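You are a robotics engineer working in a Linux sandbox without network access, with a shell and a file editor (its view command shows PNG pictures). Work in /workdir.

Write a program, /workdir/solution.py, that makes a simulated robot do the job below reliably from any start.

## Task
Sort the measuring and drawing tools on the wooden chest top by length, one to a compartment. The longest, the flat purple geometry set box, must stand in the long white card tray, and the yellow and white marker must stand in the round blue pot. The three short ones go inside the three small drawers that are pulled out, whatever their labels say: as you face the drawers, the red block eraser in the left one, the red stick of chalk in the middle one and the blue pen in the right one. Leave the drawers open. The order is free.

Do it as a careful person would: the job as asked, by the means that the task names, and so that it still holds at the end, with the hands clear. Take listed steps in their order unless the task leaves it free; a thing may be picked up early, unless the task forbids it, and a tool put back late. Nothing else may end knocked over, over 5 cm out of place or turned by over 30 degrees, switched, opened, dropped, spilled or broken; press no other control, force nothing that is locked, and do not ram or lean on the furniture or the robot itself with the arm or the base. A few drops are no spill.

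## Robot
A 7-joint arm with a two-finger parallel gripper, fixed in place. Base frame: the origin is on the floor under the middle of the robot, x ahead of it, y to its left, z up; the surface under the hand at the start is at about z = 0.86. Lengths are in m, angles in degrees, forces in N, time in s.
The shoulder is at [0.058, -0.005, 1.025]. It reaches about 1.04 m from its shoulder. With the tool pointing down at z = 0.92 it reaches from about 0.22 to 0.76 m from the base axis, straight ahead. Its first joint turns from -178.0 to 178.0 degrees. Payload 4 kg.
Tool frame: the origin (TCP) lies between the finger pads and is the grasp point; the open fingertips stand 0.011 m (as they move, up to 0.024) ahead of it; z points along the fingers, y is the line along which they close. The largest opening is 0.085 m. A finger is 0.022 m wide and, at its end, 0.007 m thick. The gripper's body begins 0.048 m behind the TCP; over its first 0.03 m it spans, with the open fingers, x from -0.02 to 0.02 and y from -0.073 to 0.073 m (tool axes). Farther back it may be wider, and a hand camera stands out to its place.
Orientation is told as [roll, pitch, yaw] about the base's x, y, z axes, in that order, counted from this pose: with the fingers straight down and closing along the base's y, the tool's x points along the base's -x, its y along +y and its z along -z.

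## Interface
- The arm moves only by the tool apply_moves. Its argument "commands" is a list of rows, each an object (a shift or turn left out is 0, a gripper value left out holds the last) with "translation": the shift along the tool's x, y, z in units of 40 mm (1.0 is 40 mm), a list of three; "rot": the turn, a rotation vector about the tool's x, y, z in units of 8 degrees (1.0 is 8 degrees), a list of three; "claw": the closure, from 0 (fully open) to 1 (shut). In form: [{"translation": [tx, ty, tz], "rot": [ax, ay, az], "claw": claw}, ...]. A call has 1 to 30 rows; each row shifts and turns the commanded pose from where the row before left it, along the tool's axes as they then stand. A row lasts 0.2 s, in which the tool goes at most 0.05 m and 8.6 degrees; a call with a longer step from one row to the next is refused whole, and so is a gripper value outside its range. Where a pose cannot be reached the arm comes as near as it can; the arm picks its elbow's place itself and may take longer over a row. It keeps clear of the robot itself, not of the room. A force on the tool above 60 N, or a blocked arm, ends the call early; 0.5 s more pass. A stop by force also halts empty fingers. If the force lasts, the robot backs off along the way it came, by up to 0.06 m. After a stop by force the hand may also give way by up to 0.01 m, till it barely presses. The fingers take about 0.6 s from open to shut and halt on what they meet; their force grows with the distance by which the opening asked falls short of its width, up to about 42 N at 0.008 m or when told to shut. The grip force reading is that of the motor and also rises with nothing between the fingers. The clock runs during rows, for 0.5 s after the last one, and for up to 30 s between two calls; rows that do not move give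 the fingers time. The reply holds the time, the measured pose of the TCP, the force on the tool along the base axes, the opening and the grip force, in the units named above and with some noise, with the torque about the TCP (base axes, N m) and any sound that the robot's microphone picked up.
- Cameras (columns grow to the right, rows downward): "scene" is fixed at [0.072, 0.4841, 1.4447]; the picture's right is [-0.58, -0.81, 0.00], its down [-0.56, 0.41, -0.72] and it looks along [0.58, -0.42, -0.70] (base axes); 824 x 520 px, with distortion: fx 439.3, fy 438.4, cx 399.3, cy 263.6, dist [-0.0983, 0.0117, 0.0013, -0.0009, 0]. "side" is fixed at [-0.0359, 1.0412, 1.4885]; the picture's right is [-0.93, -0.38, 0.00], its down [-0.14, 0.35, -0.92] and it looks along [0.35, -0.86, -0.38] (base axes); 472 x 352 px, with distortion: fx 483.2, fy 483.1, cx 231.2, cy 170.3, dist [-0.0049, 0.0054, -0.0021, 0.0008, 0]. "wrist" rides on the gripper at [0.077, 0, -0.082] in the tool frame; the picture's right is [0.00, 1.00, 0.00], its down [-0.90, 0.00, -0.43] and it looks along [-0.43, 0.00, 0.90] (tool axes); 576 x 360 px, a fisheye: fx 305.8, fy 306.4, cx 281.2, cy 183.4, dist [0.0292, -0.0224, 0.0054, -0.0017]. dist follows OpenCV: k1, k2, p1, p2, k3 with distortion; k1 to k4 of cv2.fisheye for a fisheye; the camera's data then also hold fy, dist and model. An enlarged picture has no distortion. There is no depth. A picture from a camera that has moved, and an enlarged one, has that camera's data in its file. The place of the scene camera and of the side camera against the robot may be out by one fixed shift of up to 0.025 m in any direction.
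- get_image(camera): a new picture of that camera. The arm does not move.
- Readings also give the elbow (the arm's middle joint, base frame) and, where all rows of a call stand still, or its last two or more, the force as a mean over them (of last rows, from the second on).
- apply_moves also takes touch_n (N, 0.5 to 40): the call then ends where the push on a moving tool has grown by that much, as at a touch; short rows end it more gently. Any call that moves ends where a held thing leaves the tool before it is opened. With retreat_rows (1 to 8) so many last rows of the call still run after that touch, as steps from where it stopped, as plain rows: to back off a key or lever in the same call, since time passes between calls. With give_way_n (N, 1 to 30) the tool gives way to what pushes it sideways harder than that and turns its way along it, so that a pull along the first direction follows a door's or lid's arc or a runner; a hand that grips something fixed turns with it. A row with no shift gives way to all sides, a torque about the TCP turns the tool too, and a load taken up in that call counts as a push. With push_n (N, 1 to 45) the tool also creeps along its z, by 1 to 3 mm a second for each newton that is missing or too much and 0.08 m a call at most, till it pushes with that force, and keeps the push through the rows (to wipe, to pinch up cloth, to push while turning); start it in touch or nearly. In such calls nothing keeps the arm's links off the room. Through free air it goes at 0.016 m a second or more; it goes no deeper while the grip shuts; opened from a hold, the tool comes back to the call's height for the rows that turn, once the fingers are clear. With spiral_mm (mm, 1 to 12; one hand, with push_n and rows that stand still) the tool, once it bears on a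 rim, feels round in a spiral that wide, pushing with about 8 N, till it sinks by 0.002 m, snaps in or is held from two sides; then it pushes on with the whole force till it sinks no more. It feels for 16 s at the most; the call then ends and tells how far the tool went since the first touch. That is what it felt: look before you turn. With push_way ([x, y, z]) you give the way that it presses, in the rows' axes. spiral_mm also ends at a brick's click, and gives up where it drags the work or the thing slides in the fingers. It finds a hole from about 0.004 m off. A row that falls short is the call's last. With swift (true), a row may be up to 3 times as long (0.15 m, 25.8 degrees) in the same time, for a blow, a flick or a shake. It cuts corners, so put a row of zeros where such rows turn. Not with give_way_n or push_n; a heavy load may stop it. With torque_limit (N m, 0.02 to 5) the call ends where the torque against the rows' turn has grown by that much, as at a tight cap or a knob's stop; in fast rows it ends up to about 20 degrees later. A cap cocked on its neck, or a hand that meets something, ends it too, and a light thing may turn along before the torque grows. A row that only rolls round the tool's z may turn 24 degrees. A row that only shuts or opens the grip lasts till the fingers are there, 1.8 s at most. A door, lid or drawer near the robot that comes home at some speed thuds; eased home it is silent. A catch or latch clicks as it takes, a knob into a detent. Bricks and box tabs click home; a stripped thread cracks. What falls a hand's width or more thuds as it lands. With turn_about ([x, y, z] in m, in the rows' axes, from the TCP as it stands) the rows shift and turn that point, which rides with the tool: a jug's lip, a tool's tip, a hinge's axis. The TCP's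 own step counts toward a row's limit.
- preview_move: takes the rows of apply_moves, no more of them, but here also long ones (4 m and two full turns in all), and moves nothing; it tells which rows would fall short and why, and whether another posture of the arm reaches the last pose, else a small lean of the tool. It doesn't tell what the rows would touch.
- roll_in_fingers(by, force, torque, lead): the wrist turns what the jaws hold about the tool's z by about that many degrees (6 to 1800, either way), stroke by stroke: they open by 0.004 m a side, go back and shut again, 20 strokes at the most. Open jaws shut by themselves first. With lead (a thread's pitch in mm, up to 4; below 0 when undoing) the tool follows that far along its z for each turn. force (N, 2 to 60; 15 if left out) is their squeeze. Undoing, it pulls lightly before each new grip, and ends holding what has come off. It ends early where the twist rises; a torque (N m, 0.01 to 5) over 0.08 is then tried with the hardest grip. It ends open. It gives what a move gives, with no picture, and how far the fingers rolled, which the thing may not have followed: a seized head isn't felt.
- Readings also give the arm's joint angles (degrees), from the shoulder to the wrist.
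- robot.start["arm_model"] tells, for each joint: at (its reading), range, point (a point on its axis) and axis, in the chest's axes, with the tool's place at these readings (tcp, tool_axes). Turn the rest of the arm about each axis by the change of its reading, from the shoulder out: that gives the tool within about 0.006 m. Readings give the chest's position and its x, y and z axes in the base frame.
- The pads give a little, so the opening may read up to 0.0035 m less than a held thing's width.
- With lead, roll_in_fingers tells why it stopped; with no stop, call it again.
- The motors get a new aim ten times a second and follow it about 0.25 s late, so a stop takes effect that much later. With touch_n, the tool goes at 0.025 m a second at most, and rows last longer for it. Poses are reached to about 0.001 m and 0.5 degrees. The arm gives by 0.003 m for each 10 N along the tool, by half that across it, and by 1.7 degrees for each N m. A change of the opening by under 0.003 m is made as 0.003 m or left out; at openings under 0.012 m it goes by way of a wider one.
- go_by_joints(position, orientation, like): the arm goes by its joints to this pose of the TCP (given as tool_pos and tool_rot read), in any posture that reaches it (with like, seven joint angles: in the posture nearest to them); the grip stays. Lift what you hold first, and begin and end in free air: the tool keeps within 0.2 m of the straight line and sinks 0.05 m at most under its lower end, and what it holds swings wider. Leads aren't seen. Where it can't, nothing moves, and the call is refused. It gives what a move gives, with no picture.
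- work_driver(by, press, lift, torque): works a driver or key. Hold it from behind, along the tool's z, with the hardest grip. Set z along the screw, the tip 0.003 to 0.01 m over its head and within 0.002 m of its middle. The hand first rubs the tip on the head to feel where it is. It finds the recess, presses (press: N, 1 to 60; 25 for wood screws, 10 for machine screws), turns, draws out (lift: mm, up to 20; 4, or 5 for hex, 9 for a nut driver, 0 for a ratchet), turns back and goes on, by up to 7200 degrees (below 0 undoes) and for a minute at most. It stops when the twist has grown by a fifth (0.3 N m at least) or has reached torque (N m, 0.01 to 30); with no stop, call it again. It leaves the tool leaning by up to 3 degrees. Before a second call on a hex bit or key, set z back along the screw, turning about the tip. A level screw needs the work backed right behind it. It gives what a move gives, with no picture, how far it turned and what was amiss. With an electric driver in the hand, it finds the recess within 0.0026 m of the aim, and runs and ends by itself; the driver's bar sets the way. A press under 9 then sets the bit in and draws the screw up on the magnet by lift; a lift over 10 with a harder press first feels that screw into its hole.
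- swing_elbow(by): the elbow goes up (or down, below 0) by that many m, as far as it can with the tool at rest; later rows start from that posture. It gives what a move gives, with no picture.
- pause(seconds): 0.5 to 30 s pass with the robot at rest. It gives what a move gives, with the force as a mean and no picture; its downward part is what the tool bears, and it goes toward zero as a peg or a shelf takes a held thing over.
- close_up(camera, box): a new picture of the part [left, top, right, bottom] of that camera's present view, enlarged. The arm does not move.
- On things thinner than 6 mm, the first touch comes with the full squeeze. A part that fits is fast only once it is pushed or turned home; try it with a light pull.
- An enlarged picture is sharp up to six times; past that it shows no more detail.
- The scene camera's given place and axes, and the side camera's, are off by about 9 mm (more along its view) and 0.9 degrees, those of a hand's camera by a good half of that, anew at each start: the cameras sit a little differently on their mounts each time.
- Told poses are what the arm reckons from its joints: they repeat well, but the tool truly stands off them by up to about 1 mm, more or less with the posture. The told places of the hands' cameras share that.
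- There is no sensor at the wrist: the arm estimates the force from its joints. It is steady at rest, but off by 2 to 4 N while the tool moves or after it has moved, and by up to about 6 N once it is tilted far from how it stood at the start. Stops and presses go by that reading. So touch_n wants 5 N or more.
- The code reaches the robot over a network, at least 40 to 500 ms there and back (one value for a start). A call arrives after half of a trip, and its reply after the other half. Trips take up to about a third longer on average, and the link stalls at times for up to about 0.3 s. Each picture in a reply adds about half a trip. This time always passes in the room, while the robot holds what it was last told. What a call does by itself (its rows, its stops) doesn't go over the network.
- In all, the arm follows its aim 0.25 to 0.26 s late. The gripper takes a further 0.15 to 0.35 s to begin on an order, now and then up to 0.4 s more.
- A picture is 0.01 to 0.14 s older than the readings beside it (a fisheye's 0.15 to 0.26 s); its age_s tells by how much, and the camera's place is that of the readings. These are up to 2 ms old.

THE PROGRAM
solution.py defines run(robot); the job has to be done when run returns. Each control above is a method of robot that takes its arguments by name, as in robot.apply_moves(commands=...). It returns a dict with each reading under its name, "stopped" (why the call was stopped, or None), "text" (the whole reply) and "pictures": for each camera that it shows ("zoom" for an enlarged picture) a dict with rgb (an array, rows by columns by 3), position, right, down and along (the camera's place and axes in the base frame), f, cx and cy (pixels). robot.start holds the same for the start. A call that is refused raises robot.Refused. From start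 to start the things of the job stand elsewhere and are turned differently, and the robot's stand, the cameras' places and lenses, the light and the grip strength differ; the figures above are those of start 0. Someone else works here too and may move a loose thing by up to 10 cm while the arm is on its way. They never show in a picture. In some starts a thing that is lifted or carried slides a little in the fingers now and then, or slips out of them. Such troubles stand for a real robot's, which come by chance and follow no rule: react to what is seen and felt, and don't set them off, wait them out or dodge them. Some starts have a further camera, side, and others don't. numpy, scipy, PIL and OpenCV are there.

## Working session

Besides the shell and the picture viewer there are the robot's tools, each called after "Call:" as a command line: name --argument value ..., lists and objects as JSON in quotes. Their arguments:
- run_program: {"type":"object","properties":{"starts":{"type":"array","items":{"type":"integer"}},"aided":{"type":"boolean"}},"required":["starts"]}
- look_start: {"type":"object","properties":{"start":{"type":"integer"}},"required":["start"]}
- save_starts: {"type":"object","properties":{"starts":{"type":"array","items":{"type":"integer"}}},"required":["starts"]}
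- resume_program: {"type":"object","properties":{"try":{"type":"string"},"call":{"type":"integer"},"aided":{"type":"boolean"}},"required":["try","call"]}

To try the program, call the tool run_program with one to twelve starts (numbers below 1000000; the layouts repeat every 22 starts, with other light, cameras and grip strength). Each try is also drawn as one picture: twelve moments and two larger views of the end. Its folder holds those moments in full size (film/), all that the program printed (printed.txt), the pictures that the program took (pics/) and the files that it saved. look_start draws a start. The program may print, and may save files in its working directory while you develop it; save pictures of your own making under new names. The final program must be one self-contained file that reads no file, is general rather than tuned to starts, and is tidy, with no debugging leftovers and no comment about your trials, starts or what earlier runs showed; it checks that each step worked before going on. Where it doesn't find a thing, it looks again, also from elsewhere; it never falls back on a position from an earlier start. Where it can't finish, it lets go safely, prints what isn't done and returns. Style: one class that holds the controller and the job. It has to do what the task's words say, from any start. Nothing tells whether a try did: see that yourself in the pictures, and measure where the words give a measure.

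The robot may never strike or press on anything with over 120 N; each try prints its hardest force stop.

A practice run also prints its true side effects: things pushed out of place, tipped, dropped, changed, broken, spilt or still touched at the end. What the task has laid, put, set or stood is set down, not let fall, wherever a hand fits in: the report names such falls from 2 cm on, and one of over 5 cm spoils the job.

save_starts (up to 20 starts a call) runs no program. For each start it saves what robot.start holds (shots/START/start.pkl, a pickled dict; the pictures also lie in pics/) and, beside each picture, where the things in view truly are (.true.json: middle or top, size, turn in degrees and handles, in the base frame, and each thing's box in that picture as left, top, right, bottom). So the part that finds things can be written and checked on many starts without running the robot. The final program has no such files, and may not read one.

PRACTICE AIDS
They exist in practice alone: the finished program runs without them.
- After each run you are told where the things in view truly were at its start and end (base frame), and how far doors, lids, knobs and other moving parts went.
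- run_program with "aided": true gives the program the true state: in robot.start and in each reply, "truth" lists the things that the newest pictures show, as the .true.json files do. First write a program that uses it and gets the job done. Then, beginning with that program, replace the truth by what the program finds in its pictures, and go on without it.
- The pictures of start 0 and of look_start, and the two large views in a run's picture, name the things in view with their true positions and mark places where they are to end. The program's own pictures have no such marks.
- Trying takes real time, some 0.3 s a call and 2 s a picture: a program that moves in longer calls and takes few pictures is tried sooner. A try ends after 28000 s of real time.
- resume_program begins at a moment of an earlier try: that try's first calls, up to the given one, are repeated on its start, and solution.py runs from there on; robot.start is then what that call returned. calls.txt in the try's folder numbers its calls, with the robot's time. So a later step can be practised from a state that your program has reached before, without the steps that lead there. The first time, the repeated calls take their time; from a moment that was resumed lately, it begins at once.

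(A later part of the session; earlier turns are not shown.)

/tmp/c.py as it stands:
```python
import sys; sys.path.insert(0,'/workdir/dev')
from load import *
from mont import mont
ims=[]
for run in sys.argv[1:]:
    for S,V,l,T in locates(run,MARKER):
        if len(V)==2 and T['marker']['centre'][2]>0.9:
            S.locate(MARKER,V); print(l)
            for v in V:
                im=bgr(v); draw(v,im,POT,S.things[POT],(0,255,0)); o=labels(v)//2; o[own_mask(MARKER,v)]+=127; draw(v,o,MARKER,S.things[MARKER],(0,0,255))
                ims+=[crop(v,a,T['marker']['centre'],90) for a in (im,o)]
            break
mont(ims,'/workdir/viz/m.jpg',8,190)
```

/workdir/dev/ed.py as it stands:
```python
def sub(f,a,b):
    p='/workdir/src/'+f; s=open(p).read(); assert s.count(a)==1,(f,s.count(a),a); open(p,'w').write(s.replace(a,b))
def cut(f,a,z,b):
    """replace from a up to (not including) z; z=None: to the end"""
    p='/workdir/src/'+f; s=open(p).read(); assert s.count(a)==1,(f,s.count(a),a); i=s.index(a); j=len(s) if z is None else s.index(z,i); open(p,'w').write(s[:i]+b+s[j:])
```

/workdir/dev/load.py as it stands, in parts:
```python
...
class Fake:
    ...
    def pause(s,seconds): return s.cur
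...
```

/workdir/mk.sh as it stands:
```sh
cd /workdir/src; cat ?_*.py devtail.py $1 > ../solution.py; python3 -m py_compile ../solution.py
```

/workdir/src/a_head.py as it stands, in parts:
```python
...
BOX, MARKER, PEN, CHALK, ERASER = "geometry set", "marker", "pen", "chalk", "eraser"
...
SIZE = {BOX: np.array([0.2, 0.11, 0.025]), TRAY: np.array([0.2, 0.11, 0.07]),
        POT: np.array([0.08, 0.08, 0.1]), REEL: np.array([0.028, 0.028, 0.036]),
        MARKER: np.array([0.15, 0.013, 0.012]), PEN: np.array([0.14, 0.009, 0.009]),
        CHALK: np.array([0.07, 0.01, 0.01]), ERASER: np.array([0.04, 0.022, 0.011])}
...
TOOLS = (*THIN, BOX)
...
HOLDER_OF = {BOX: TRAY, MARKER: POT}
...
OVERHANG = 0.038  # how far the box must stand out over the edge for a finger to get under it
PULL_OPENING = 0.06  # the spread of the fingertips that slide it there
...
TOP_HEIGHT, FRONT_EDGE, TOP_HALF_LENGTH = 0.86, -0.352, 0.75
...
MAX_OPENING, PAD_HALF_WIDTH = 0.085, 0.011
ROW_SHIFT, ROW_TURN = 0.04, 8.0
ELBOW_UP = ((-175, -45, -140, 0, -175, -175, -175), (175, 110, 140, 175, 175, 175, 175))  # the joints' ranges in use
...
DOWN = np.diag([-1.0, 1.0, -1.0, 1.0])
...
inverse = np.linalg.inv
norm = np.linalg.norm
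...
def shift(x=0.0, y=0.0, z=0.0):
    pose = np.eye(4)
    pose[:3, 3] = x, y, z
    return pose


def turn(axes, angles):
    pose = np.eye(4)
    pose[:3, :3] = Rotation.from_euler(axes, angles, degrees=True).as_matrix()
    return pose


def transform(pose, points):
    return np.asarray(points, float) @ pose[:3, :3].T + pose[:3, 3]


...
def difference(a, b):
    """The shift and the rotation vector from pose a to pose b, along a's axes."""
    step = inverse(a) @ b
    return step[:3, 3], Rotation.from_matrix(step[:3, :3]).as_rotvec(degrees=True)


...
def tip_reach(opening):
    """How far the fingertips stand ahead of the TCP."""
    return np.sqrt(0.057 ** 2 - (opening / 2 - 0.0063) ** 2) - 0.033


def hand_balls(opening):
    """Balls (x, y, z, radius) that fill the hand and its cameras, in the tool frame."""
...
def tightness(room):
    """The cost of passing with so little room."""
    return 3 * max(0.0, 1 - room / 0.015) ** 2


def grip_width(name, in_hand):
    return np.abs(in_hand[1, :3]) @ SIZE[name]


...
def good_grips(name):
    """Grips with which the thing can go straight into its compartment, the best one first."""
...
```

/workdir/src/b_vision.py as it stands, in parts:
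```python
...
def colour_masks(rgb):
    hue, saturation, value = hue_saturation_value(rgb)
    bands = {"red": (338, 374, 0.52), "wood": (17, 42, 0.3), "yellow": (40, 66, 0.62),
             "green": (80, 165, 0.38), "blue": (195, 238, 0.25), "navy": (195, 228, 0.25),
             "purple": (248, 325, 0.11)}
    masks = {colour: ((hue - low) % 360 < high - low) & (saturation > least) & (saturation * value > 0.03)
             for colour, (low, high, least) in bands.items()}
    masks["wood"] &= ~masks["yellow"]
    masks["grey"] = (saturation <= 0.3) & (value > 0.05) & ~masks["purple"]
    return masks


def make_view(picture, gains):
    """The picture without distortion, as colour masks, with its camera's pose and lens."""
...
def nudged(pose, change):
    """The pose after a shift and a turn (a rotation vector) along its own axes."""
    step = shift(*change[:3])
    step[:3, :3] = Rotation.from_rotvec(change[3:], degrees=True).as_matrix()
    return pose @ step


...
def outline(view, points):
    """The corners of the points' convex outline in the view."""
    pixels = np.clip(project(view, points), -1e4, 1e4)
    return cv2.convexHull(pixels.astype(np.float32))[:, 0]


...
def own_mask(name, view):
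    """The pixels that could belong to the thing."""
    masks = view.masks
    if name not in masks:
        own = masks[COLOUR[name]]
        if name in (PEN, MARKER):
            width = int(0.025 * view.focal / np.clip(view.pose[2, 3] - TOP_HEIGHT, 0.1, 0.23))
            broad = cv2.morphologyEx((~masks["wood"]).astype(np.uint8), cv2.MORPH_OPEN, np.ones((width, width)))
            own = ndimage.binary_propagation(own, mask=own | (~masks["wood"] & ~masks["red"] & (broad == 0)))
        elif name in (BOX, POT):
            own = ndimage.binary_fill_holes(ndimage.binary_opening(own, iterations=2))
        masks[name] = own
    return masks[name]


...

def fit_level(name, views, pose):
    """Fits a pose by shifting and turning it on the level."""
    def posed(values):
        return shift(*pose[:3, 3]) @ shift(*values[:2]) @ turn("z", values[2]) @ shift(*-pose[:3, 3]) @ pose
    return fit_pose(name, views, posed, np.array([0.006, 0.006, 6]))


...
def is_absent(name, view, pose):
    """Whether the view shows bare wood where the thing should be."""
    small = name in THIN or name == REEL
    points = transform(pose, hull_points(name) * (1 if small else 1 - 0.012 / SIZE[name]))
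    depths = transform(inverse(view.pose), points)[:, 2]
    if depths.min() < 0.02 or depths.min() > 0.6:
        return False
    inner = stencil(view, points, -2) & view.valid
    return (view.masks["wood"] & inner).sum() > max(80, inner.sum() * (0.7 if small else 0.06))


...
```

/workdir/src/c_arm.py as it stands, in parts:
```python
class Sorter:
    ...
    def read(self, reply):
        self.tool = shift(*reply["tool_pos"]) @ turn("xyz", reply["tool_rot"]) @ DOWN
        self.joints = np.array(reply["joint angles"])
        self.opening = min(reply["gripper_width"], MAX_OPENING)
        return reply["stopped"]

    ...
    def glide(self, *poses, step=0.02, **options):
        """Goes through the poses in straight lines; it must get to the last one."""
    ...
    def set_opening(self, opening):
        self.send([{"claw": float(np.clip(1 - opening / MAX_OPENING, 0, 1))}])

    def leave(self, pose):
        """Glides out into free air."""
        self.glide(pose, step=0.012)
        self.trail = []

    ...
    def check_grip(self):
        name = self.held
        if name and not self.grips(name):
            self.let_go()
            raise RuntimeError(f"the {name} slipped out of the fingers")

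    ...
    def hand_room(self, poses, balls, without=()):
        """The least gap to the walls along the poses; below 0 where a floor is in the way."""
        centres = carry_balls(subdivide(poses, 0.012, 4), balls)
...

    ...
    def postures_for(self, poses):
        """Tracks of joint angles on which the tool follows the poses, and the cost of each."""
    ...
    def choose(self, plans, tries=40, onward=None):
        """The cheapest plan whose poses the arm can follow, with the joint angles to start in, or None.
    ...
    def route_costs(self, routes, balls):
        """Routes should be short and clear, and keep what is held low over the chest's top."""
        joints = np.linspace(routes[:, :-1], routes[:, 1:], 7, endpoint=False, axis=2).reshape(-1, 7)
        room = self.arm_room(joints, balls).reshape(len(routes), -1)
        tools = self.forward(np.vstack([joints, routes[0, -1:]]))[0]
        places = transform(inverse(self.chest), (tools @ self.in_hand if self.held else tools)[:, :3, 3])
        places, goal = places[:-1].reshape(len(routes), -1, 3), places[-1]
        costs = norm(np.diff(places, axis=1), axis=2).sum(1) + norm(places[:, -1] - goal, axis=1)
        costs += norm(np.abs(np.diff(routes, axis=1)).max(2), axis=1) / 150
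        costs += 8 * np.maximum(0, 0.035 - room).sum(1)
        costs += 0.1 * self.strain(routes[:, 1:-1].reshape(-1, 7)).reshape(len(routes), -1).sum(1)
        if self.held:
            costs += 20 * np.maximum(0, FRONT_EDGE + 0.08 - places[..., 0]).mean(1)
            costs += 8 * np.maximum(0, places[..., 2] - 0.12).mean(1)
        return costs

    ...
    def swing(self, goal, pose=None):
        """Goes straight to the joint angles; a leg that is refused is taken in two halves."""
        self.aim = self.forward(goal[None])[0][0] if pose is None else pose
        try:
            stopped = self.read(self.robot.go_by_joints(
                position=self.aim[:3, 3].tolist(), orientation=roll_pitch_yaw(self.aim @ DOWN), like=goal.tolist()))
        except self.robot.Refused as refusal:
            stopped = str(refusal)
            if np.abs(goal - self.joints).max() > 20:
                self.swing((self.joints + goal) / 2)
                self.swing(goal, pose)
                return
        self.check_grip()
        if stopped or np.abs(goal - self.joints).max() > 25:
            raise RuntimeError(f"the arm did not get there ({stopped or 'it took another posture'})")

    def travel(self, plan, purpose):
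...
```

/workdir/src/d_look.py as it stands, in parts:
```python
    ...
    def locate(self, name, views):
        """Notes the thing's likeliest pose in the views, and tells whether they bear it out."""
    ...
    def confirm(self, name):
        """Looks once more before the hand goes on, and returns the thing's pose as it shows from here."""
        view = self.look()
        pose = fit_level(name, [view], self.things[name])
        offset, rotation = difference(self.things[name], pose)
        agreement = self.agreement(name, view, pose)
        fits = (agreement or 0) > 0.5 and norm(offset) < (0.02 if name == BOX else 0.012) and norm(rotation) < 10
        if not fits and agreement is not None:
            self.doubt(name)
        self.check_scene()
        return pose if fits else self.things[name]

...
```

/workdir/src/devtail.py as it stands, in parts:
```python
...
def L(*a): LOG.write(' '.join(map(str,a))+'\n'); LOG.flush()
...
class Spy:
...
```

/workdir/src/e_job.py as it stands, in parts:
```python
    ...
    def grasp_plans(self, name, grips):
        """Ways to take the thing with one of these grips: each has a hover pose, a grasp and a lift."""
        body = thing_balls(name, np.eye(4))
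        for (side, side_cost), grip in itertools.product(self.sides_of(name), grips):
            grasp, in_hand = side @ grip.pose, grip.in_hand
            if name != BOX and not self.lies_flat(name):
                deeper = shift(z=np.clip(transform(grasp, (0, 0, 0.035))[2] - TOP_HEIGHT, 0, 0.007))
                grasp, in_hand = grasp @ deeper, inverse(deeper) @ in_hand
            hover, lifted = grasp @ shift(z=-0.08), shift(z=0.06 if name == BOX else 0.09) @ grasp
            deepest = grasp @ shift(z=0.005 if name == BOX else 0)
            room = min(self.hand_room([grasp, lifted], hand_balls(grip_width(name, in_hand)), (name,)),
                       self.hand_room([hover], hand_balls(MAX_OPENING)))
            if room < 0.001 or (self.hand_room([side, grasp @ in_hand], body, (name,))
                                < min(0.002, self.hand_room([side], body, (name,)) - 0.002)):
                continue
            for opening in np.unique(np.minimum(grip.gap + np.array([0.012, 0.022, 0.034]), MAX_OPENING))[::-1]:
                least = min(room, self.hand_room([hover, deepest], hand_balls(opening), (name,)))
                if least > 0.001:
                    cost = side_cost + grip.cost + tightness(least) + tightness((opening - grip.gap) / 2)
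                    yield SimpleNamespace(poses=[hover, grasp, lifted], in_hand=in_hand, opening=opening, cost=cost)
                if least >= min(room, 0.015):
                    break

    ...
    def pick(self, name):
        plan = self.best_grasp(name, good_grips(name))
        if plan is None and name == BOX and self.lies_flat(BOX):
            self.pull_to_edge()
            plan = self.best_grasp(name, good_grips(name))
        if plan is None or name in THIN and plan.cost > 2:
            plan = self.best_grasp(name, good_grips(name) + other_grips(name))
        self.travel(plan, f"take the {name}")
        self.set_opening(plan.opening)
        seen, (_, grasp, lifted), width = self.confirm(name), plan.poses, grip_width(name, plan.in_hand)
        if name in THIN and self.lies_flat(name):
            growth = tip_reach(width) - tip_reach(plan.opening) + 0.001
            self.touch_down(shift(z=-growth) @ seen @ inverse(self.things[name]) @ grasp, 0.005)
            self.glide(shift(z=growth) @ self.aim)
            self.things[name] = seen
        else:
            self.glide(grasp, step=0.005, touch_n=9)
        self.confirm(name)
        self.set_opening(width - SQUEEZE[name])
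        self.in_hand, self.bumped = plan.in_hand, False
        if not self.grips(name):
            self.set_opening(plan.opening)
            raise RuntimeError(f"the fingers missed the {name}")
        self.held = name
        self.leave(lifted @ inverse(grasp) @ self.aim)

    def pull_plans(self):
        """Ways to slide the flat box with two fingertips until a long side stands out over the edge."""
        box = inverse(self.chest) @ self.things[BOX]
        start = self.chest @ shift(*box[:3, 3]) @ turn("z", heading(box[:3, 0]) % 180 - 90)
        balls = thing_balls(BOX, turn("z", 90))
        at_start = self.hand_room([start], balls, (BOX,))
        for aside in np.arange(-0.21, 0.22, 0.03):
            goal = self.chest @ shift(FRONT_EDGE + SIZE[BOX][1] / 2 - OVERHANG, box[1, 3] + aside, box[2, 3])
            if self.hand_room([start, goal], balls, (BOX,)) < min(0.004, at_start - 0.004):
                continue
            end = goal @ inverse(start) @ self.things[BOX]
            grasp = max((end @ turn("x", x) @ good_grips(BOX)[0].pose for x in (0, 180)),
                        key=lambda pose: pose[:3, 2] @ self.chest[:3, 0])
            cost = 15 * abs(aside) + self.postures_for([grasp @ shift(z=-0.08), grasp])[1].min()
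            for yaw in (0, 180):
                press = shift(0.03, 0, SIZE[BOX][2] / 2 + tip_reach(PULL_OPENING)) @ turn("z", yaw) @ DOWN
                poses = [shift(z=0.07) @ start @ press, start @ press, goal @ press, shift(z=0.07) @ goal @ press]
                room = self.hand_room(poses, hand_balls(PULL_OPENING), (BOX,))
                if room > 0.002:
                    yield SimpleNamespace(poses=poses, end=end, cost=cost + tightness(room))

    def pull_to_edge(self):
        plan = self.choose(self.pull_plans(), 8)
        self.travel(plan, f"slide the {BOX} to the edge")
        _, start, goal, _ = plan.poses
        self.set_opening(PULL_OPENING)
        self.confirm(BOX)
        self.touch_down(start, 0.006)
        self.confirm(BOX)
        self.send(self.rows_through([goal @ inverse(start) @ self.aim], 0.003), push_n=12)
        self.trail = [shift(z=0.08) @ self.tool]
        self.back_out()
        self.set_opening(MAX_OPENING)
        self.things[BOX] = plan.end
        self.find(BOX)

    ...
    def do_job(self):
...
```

View /workdir/viz/m.jpg

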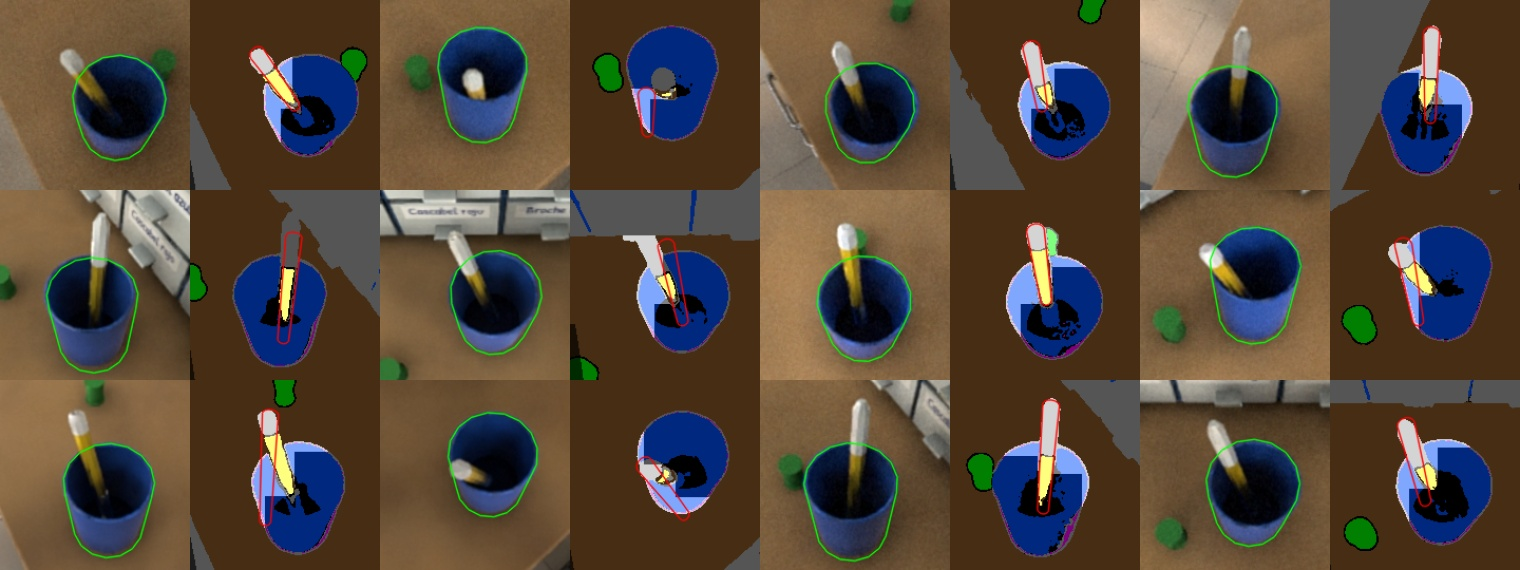

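```bash
cd /workdir/dev; python3 - <<'EOF'
from ed import *
sub('b_vision.py','''            broad = cv2.morphologyEx((~masks["wood"]).astype(np.uint8), cv2.MORPH_OPEN, np.ones((width, width)))
            own = ndimage.binary_propagation(own, mask=own | (~masks["wood"] & ~masks["red"] & (broad == 0)))
''','''            foreign = np.any([masks[colour] for colour in ("wood", "dark", "red", "yellow", "green", "blue")], axis=0)
            broad = cv2.morphologyEx((own | ~foreign).astype(np.uint8), cv2.MORPH_OPEN, np.ones((width, width)))
            own = ndimage.binary_propagation(own, mask=own | (~foreign & (broad == 0)))
''')
sub('b_vision.py','''        if name in (PEN, MARKER):
''','''        if name in (PEN, MARKER):  # narrow pale patches that join its colour are its caps or its gloss
''')
sub('b_vision.py','''    return masks


def make_view''','''    masks["dark"] = value <= 0.05
    return masks


def make_view''')
sub('b_vision.py','''    return (view.masks["wood"] & inner).sum() > max(80, inner.sum() * (0.7 if small else 0.06))
''','''    if small and inner.sum() < 0.25 * cv2.contourArea(outline(view, points)):
        return False
    return (view.masks["wood"] & inner).sum() > max(80, inner.sum() * (0.7 if small else 0.06))
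''')
sub('b_vision.py','''def fit_level(name, views, pose):''','''def fit_level(name, views, pose, stiffness=0.0):''')
sub('b_vision.py','''np.array([0.006, 0.006, 6]))''','''np.array([0.006, 0.006, 6]), stiffness)''')
sub('d_look.py','''        pose = fit_level(name, [view], self.things[name])
''','''        pose = fit_level(name, [view], self.things[name], 40 if name == BOX else 2)
''')
sub('c_arm.py','''            costs += 8 * np.maximum(0, places[..., 2] - 0.12).mean(1)
''','''            costs += 20 * np.maximum(0, norm(transform(self.chest, places)[..., :2], axis=2) - EASY_REACH).mean(1)
            costs += 8 * np.maximum(0, places[..., 2] - 0.12).mean(1)
''')
sub('c_arm.py','''keep what is held low over the chest's top."""''','''keep what is held low over the chest's top and within reach."""''')
sub('a_head.py','''ROW_SHIFT, ROW_TURN''','''EASY_REACH = 0.68
ROW_SHIFT, ROW_TURN''')
cut('e_job.py','            hover, lifted = grasp','            for opening in','''            hover, deepest = grasp @ shift(z=-0.08), grasp @ shift(z=0.005 if name == BOX else 0)
            hand = hand_balls(grip_width(name, in_hand))
            room = min(self.hand_room([grasp], hand, (name,)), self.hand_room([hover], hand_balls(MAX_OPENING)))
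            if room < 0.001:
                continue
            inward = np.clip(-0.24 - transform(inverse(self.chest), side[:3, 3])[0], -0.04, 0.06) * self.chest[:3, 0]
            needed = min(0.003, self.hand_room([side], body, (name,)) - 0.002)
            for part in (1, 0.5, 0):
                lift = [grasp, shift(z=0.02) @ grasp, shift(*inward * part) @ shift(z=0.09) @ grasp]
                if (self.hand_room(lift, hand, (name,)) > min(0.008, room - 0.001)
                        and self.hand_room([side] + [pose @ in_hand for pose in lift], body, (name,)) > needed):
                    break
            else:
                continue
''')
sub('e_job.py','poses=[hover, grasp, lifted]','poses=[hover, *lift]')
sub('e_job.py','(_, grasp, lifted), width','(_, grasp, *lift), width')
sub('e_job.py','''self.leave(lifted @ inverse(grasp) @ self.aim)''','''self.leave(*[pose @ inverse(grasp) @ self.aim for pose in lift])''')
sub('c_arm.py','''    def leave(self, pose):
        """Glides out into free air."""
        self.glide(pose, step=0.012)''','''    def leave(self, *poses):
        """Glides out into free air."""
        self.glide(*poses, step=0.012)''')
cut('e_job.py','        for aside in np.arange','    def pull_to_edge','''        for aside in np.arange(-0.36, 0.37, 0.03):
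            goal = self.chest @ shift(FRONT_EDGE + SIZE[BOX][1] / 2 - OVERHANG, box[1, 3] + aside, box[2, 3])
            if self.hand_room([start, goal], balls, (BOX,)) < min(0.004, at_start - 0.004):
                continue
            end = goal @ inverse(start) @ self.things[BOX]
            grasp = max((end @ turn("x", x) @ good_grips(BOX)[0].pose for x in (0, 180)),
                        key=lambda pose: pose[:3, 2] @ self.chest[:3, 0])
            cost = 15 * abs(aside) + self.postures_for([grasp @ shift(z=-0.08), grasp])[1].min()
            for yaw, tilt in itertools.product(range(0, 360, 45), (0, 25, 45)):
                press = (shift(0.03, 0, SIZE[BOX][2] / 2 + PAD_HALF_WIDTH * np.sin(np.radians(tilt)))
                         @ turn("ZY", (yaw, -tilt)) @ shift(z=tip_reach(PULL_OPENING)) @ DOWN)
                poses = [shift(z=0.07) @ start @ press, start @ press, goal @ press, shift(z=0.07) @ goal @ press]
                room = self.hand_room(poses, hand_balls(PULL_OPENING), (BOX,)) if cost < np.inf else 0
                if room > 0.002:
                    yield SimpleNamespace(poses=poses, end=end,
                                          cost=cost + tightness(room) + tilt / 25 + (yaw % 180 > 0))

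''')
sub('e_job.py','''self.choose(self.pull_plans(), 8)''','''self.choose(self.pull_plans())''')
sub('e_job.py','''0.003), push_n=12)''','''0.003),
                  push_n=12, push_way=(-self.aim[2, :3]).tolist())''')
EOF
sh ../mk.sh; cd ..; sed -i 's/S.locate(MARKER,V); print(l)/print(S.locate(MARKER,V),S.is_sorted(MARKER),(S.things[MARKER][:3,3]-T["marker"]["centre"])*1000)/' /tmp/c.py; python3 /tmp/c.py 015_start{14,16,21} 014_start{0,2,9,10,15}; cat /tmp/s.py
```

```text
True True [ 2.1716 -3.534  -1.3653]
True True [-2.2553  3.7121 -0.9621]
True True [ 1.2318 -1.7844  0.5982]
True True [-0.0907  1.7069 -1.6565]
True True [-7.3459 11.5826 -1.9078]
True True [-0.2607 -0.1794  0.0616]
False False [-19.1144   0.5532 -11.6462]
True True [ 4.2492 -0.8611 -2.3681]
import sys,time; sys.path.insert(0,'/workdir/dev')
from load import *
for run in sys.argv[1:]:
    s=int(run.split('start')[1]); S,V=replay_views(run,lambda n,k:k<8)
    fit=fit_wall(V,rough_wall(V)); S.chest=open_drawers(V,fit[0]); S.mounting=fit[1]
    o,r=difference(true_chest(s),S.chest); out=[]; t=time.time()
    for name in (TRAY, POT, BOX, REEL, *THIN):
        S.locate(name,V[3:]); out.append(name[:3]+' '+err(name,S.things.get(name),truth(s%22)))
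    print(run,(o*1000).round(1),r.round(2)[2],' | '.join(out),'boxdir %.0f'%heading((inverse(S.chest)@S.things[BOX])[:3,0]),'%.0fs'%(time.time()-t))
```

View /workdir/viz/m.jpg

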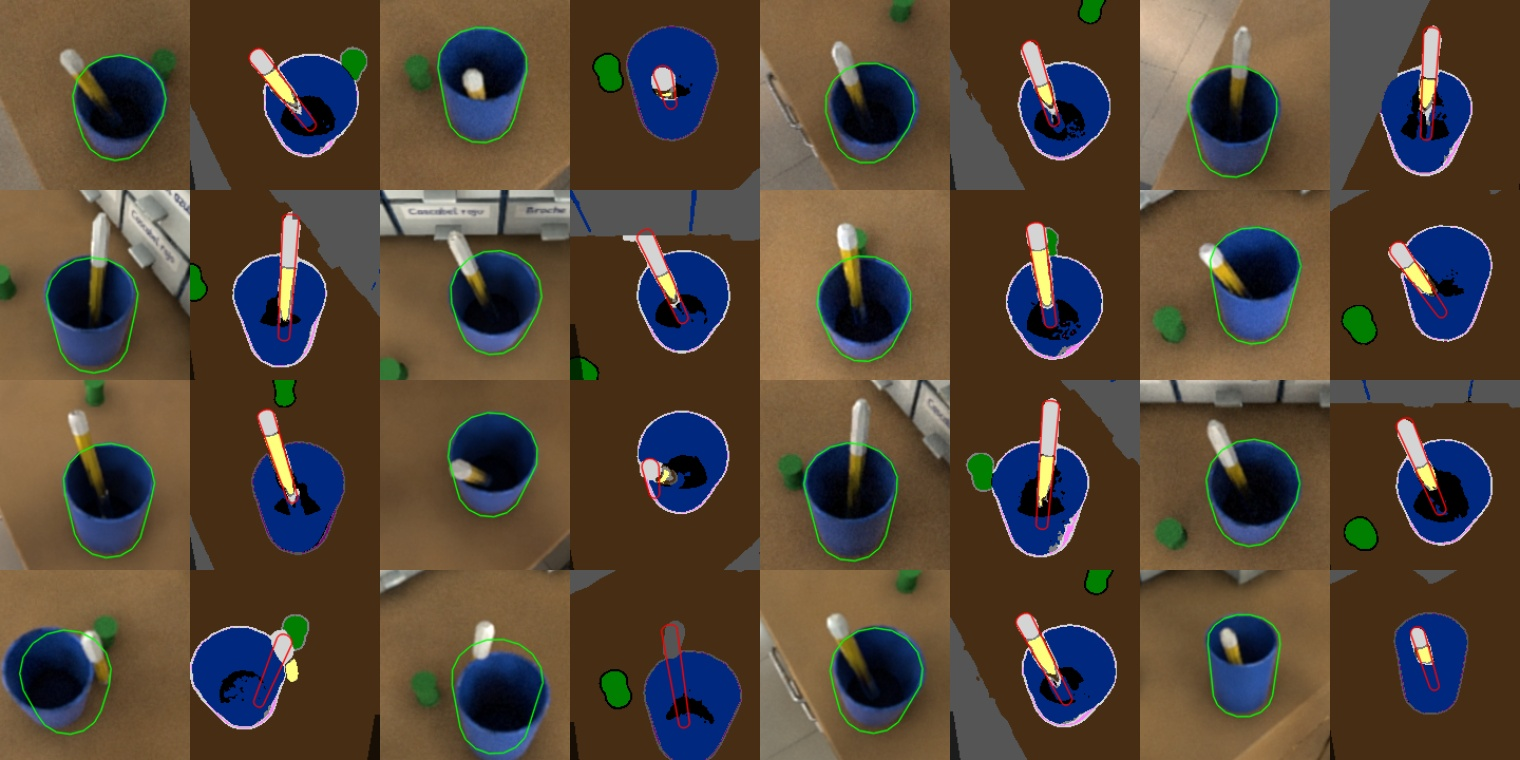

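```bash
cd /workdir/dev; python3 - <<'EOF'
from ed import *
sub('c_arm.py','''        if stopped or np.abs(goal - self.joints).max() > 25:
            raise RuntimeError(f"the arm did not get there ({stopped or 'it took another posture'})")
''','''        if stopped or pose is None and np.abs(goal - self.joints).max() > 25:
            raise RuntimeError(f"the arm left its route ({stopped or 'it took another posture'})")
''')
EOF
cat > ../src/t6.py <<'EOF'

class Drop(Dev):
    """practice only: lets go at a random moment of the first carry of each thing"""
    todo=None
    def pick(s,name):
        if s.todo is None: s.todo={n:(2 if n==BOX else 1) for n in TOOLS}; s.rng=np.random.default_rng(int(abs(s.model_joints.sum())*10))
        s.fuse=None; super().pick(name)
        if s.todo[name]: s.fuse=s.rng.uniform(0.3,4.3) if name in HOLDER_OF else s.rng.uniform(0.6,2.0)
    def drop(s):
        s.todo[s.held]-=1; s.fuse=None; L('@ FORCED DROP',s.held); w=s.opening; s.set_opening(w+0.012); s.read(s.robot.pause(seconds=0.5)); s.set_opening(w-0.008); s.check_grip()
    def swing(s,goal,pose=None):
        if s.held and s.fuse is not None:
            if s.fuse<1: f=s.fuse; s.fuse=None; super().swing(s.joints+(goal-s.joints)*f); s.drop()
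            else: s.fuse-=1
        super().swing(goal,pose)
    def glide(s,*poses,**k):
        if s.held and s.fuse is not None:
            o,r=difference(s.aim,poses[0]); f=min(s.fuse,1); s.fuse=None; super().glide(nudged(s.aim,np.r_[o,r]*f),**k); s.drop()
        super().glide(*poses,**k)
def run(robot):
    robot=Spy(robot); robot.S=Drop(robot); robot.S.do_job()
EOF
cd ..; sh mk.sh t6.py; python3 /tmp/s.py 015_start4 015_start21 014_start0 014_start9
cat > dev/sum.sh <<'EOF'
for r in "$@"; do echo "== $r"; grep "PRINT\|=====\|FORCED\|locate.*True\|put False" $r/log.txt | awk '/=====/{s=1} s' | grep -v "no clear way to look" | sed 's/@ //; s/PRINT //; s/Trying again: //; s/geometry set/box/; s/  */ /g; s/\. / /g; s/\.\]/]/g' | cut -c1-100 | uniq -c | sed 's/^ *1 //' | head -${N:-60} | tr '\n' '|' | sed 's/===== /\n/g'; echo; done
EOF
```

```text
015_start4 [-1.2  1.   0. ] 0.05 tra 1.9,1.5,-0.0/0 | pot -0.9,-0.3,-0.0 | geo 1.0,1.8,0.5/-0 | thr ? | era 1.3,2.4,0.5/-1 | cha 0.5,2.6,-0.0/1 | pen -3.1,5.1,0.5/-0 | mar 1.4,1.1,-0.0/0 boxdir -90 4s
015_start21 [-1.7 -4.7  0. ] -0.51 tra -0.2,-4.9,-0.0/-1 | pot 4.7,-2.2,-0.0 | geo -2.6,-3.7,0.5/-0 | thr ? | era 2.8,-4.6,0.5/-3 | cha 1.0,-4.4,-0.0/-1 | pen -0.9,-5.5,0.5/-1 | mar 2.6,-1.1,-0.0/-1 boxdir -90 4s
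014_start0 [-1.8  1.3  0. ] 0.09 tra 1.5,0.2,-0.0/-0 | pot 0.2,1.5,-0.0 | geo 0.7,0.7,0.5/-0 | thr ? | era 0.6,0.6,0.5/1 | cha 1.2,0.1,-0.0/-1 | pen 5.5,-0.2,0.5/0 | mar -0.5,0.9,-0.0/1 boxdir -90 4s
014_start9 [-1.9 -0.3  0. ] -0.06 tra -0.4,-0.9,-0.0/-0 | pot -0.5,0.1,-0.0 | geo -1.3,-1.3,0.5/-0 | thr ? | era -0.2,-1.6,0.5/-1 | cha -0.9,-0.4,-0.0/0 | pen -2.3,-2.9,0.5/-0 | mar -0.2,-1.5,-0.0/-1 boxdir -90 3s
```

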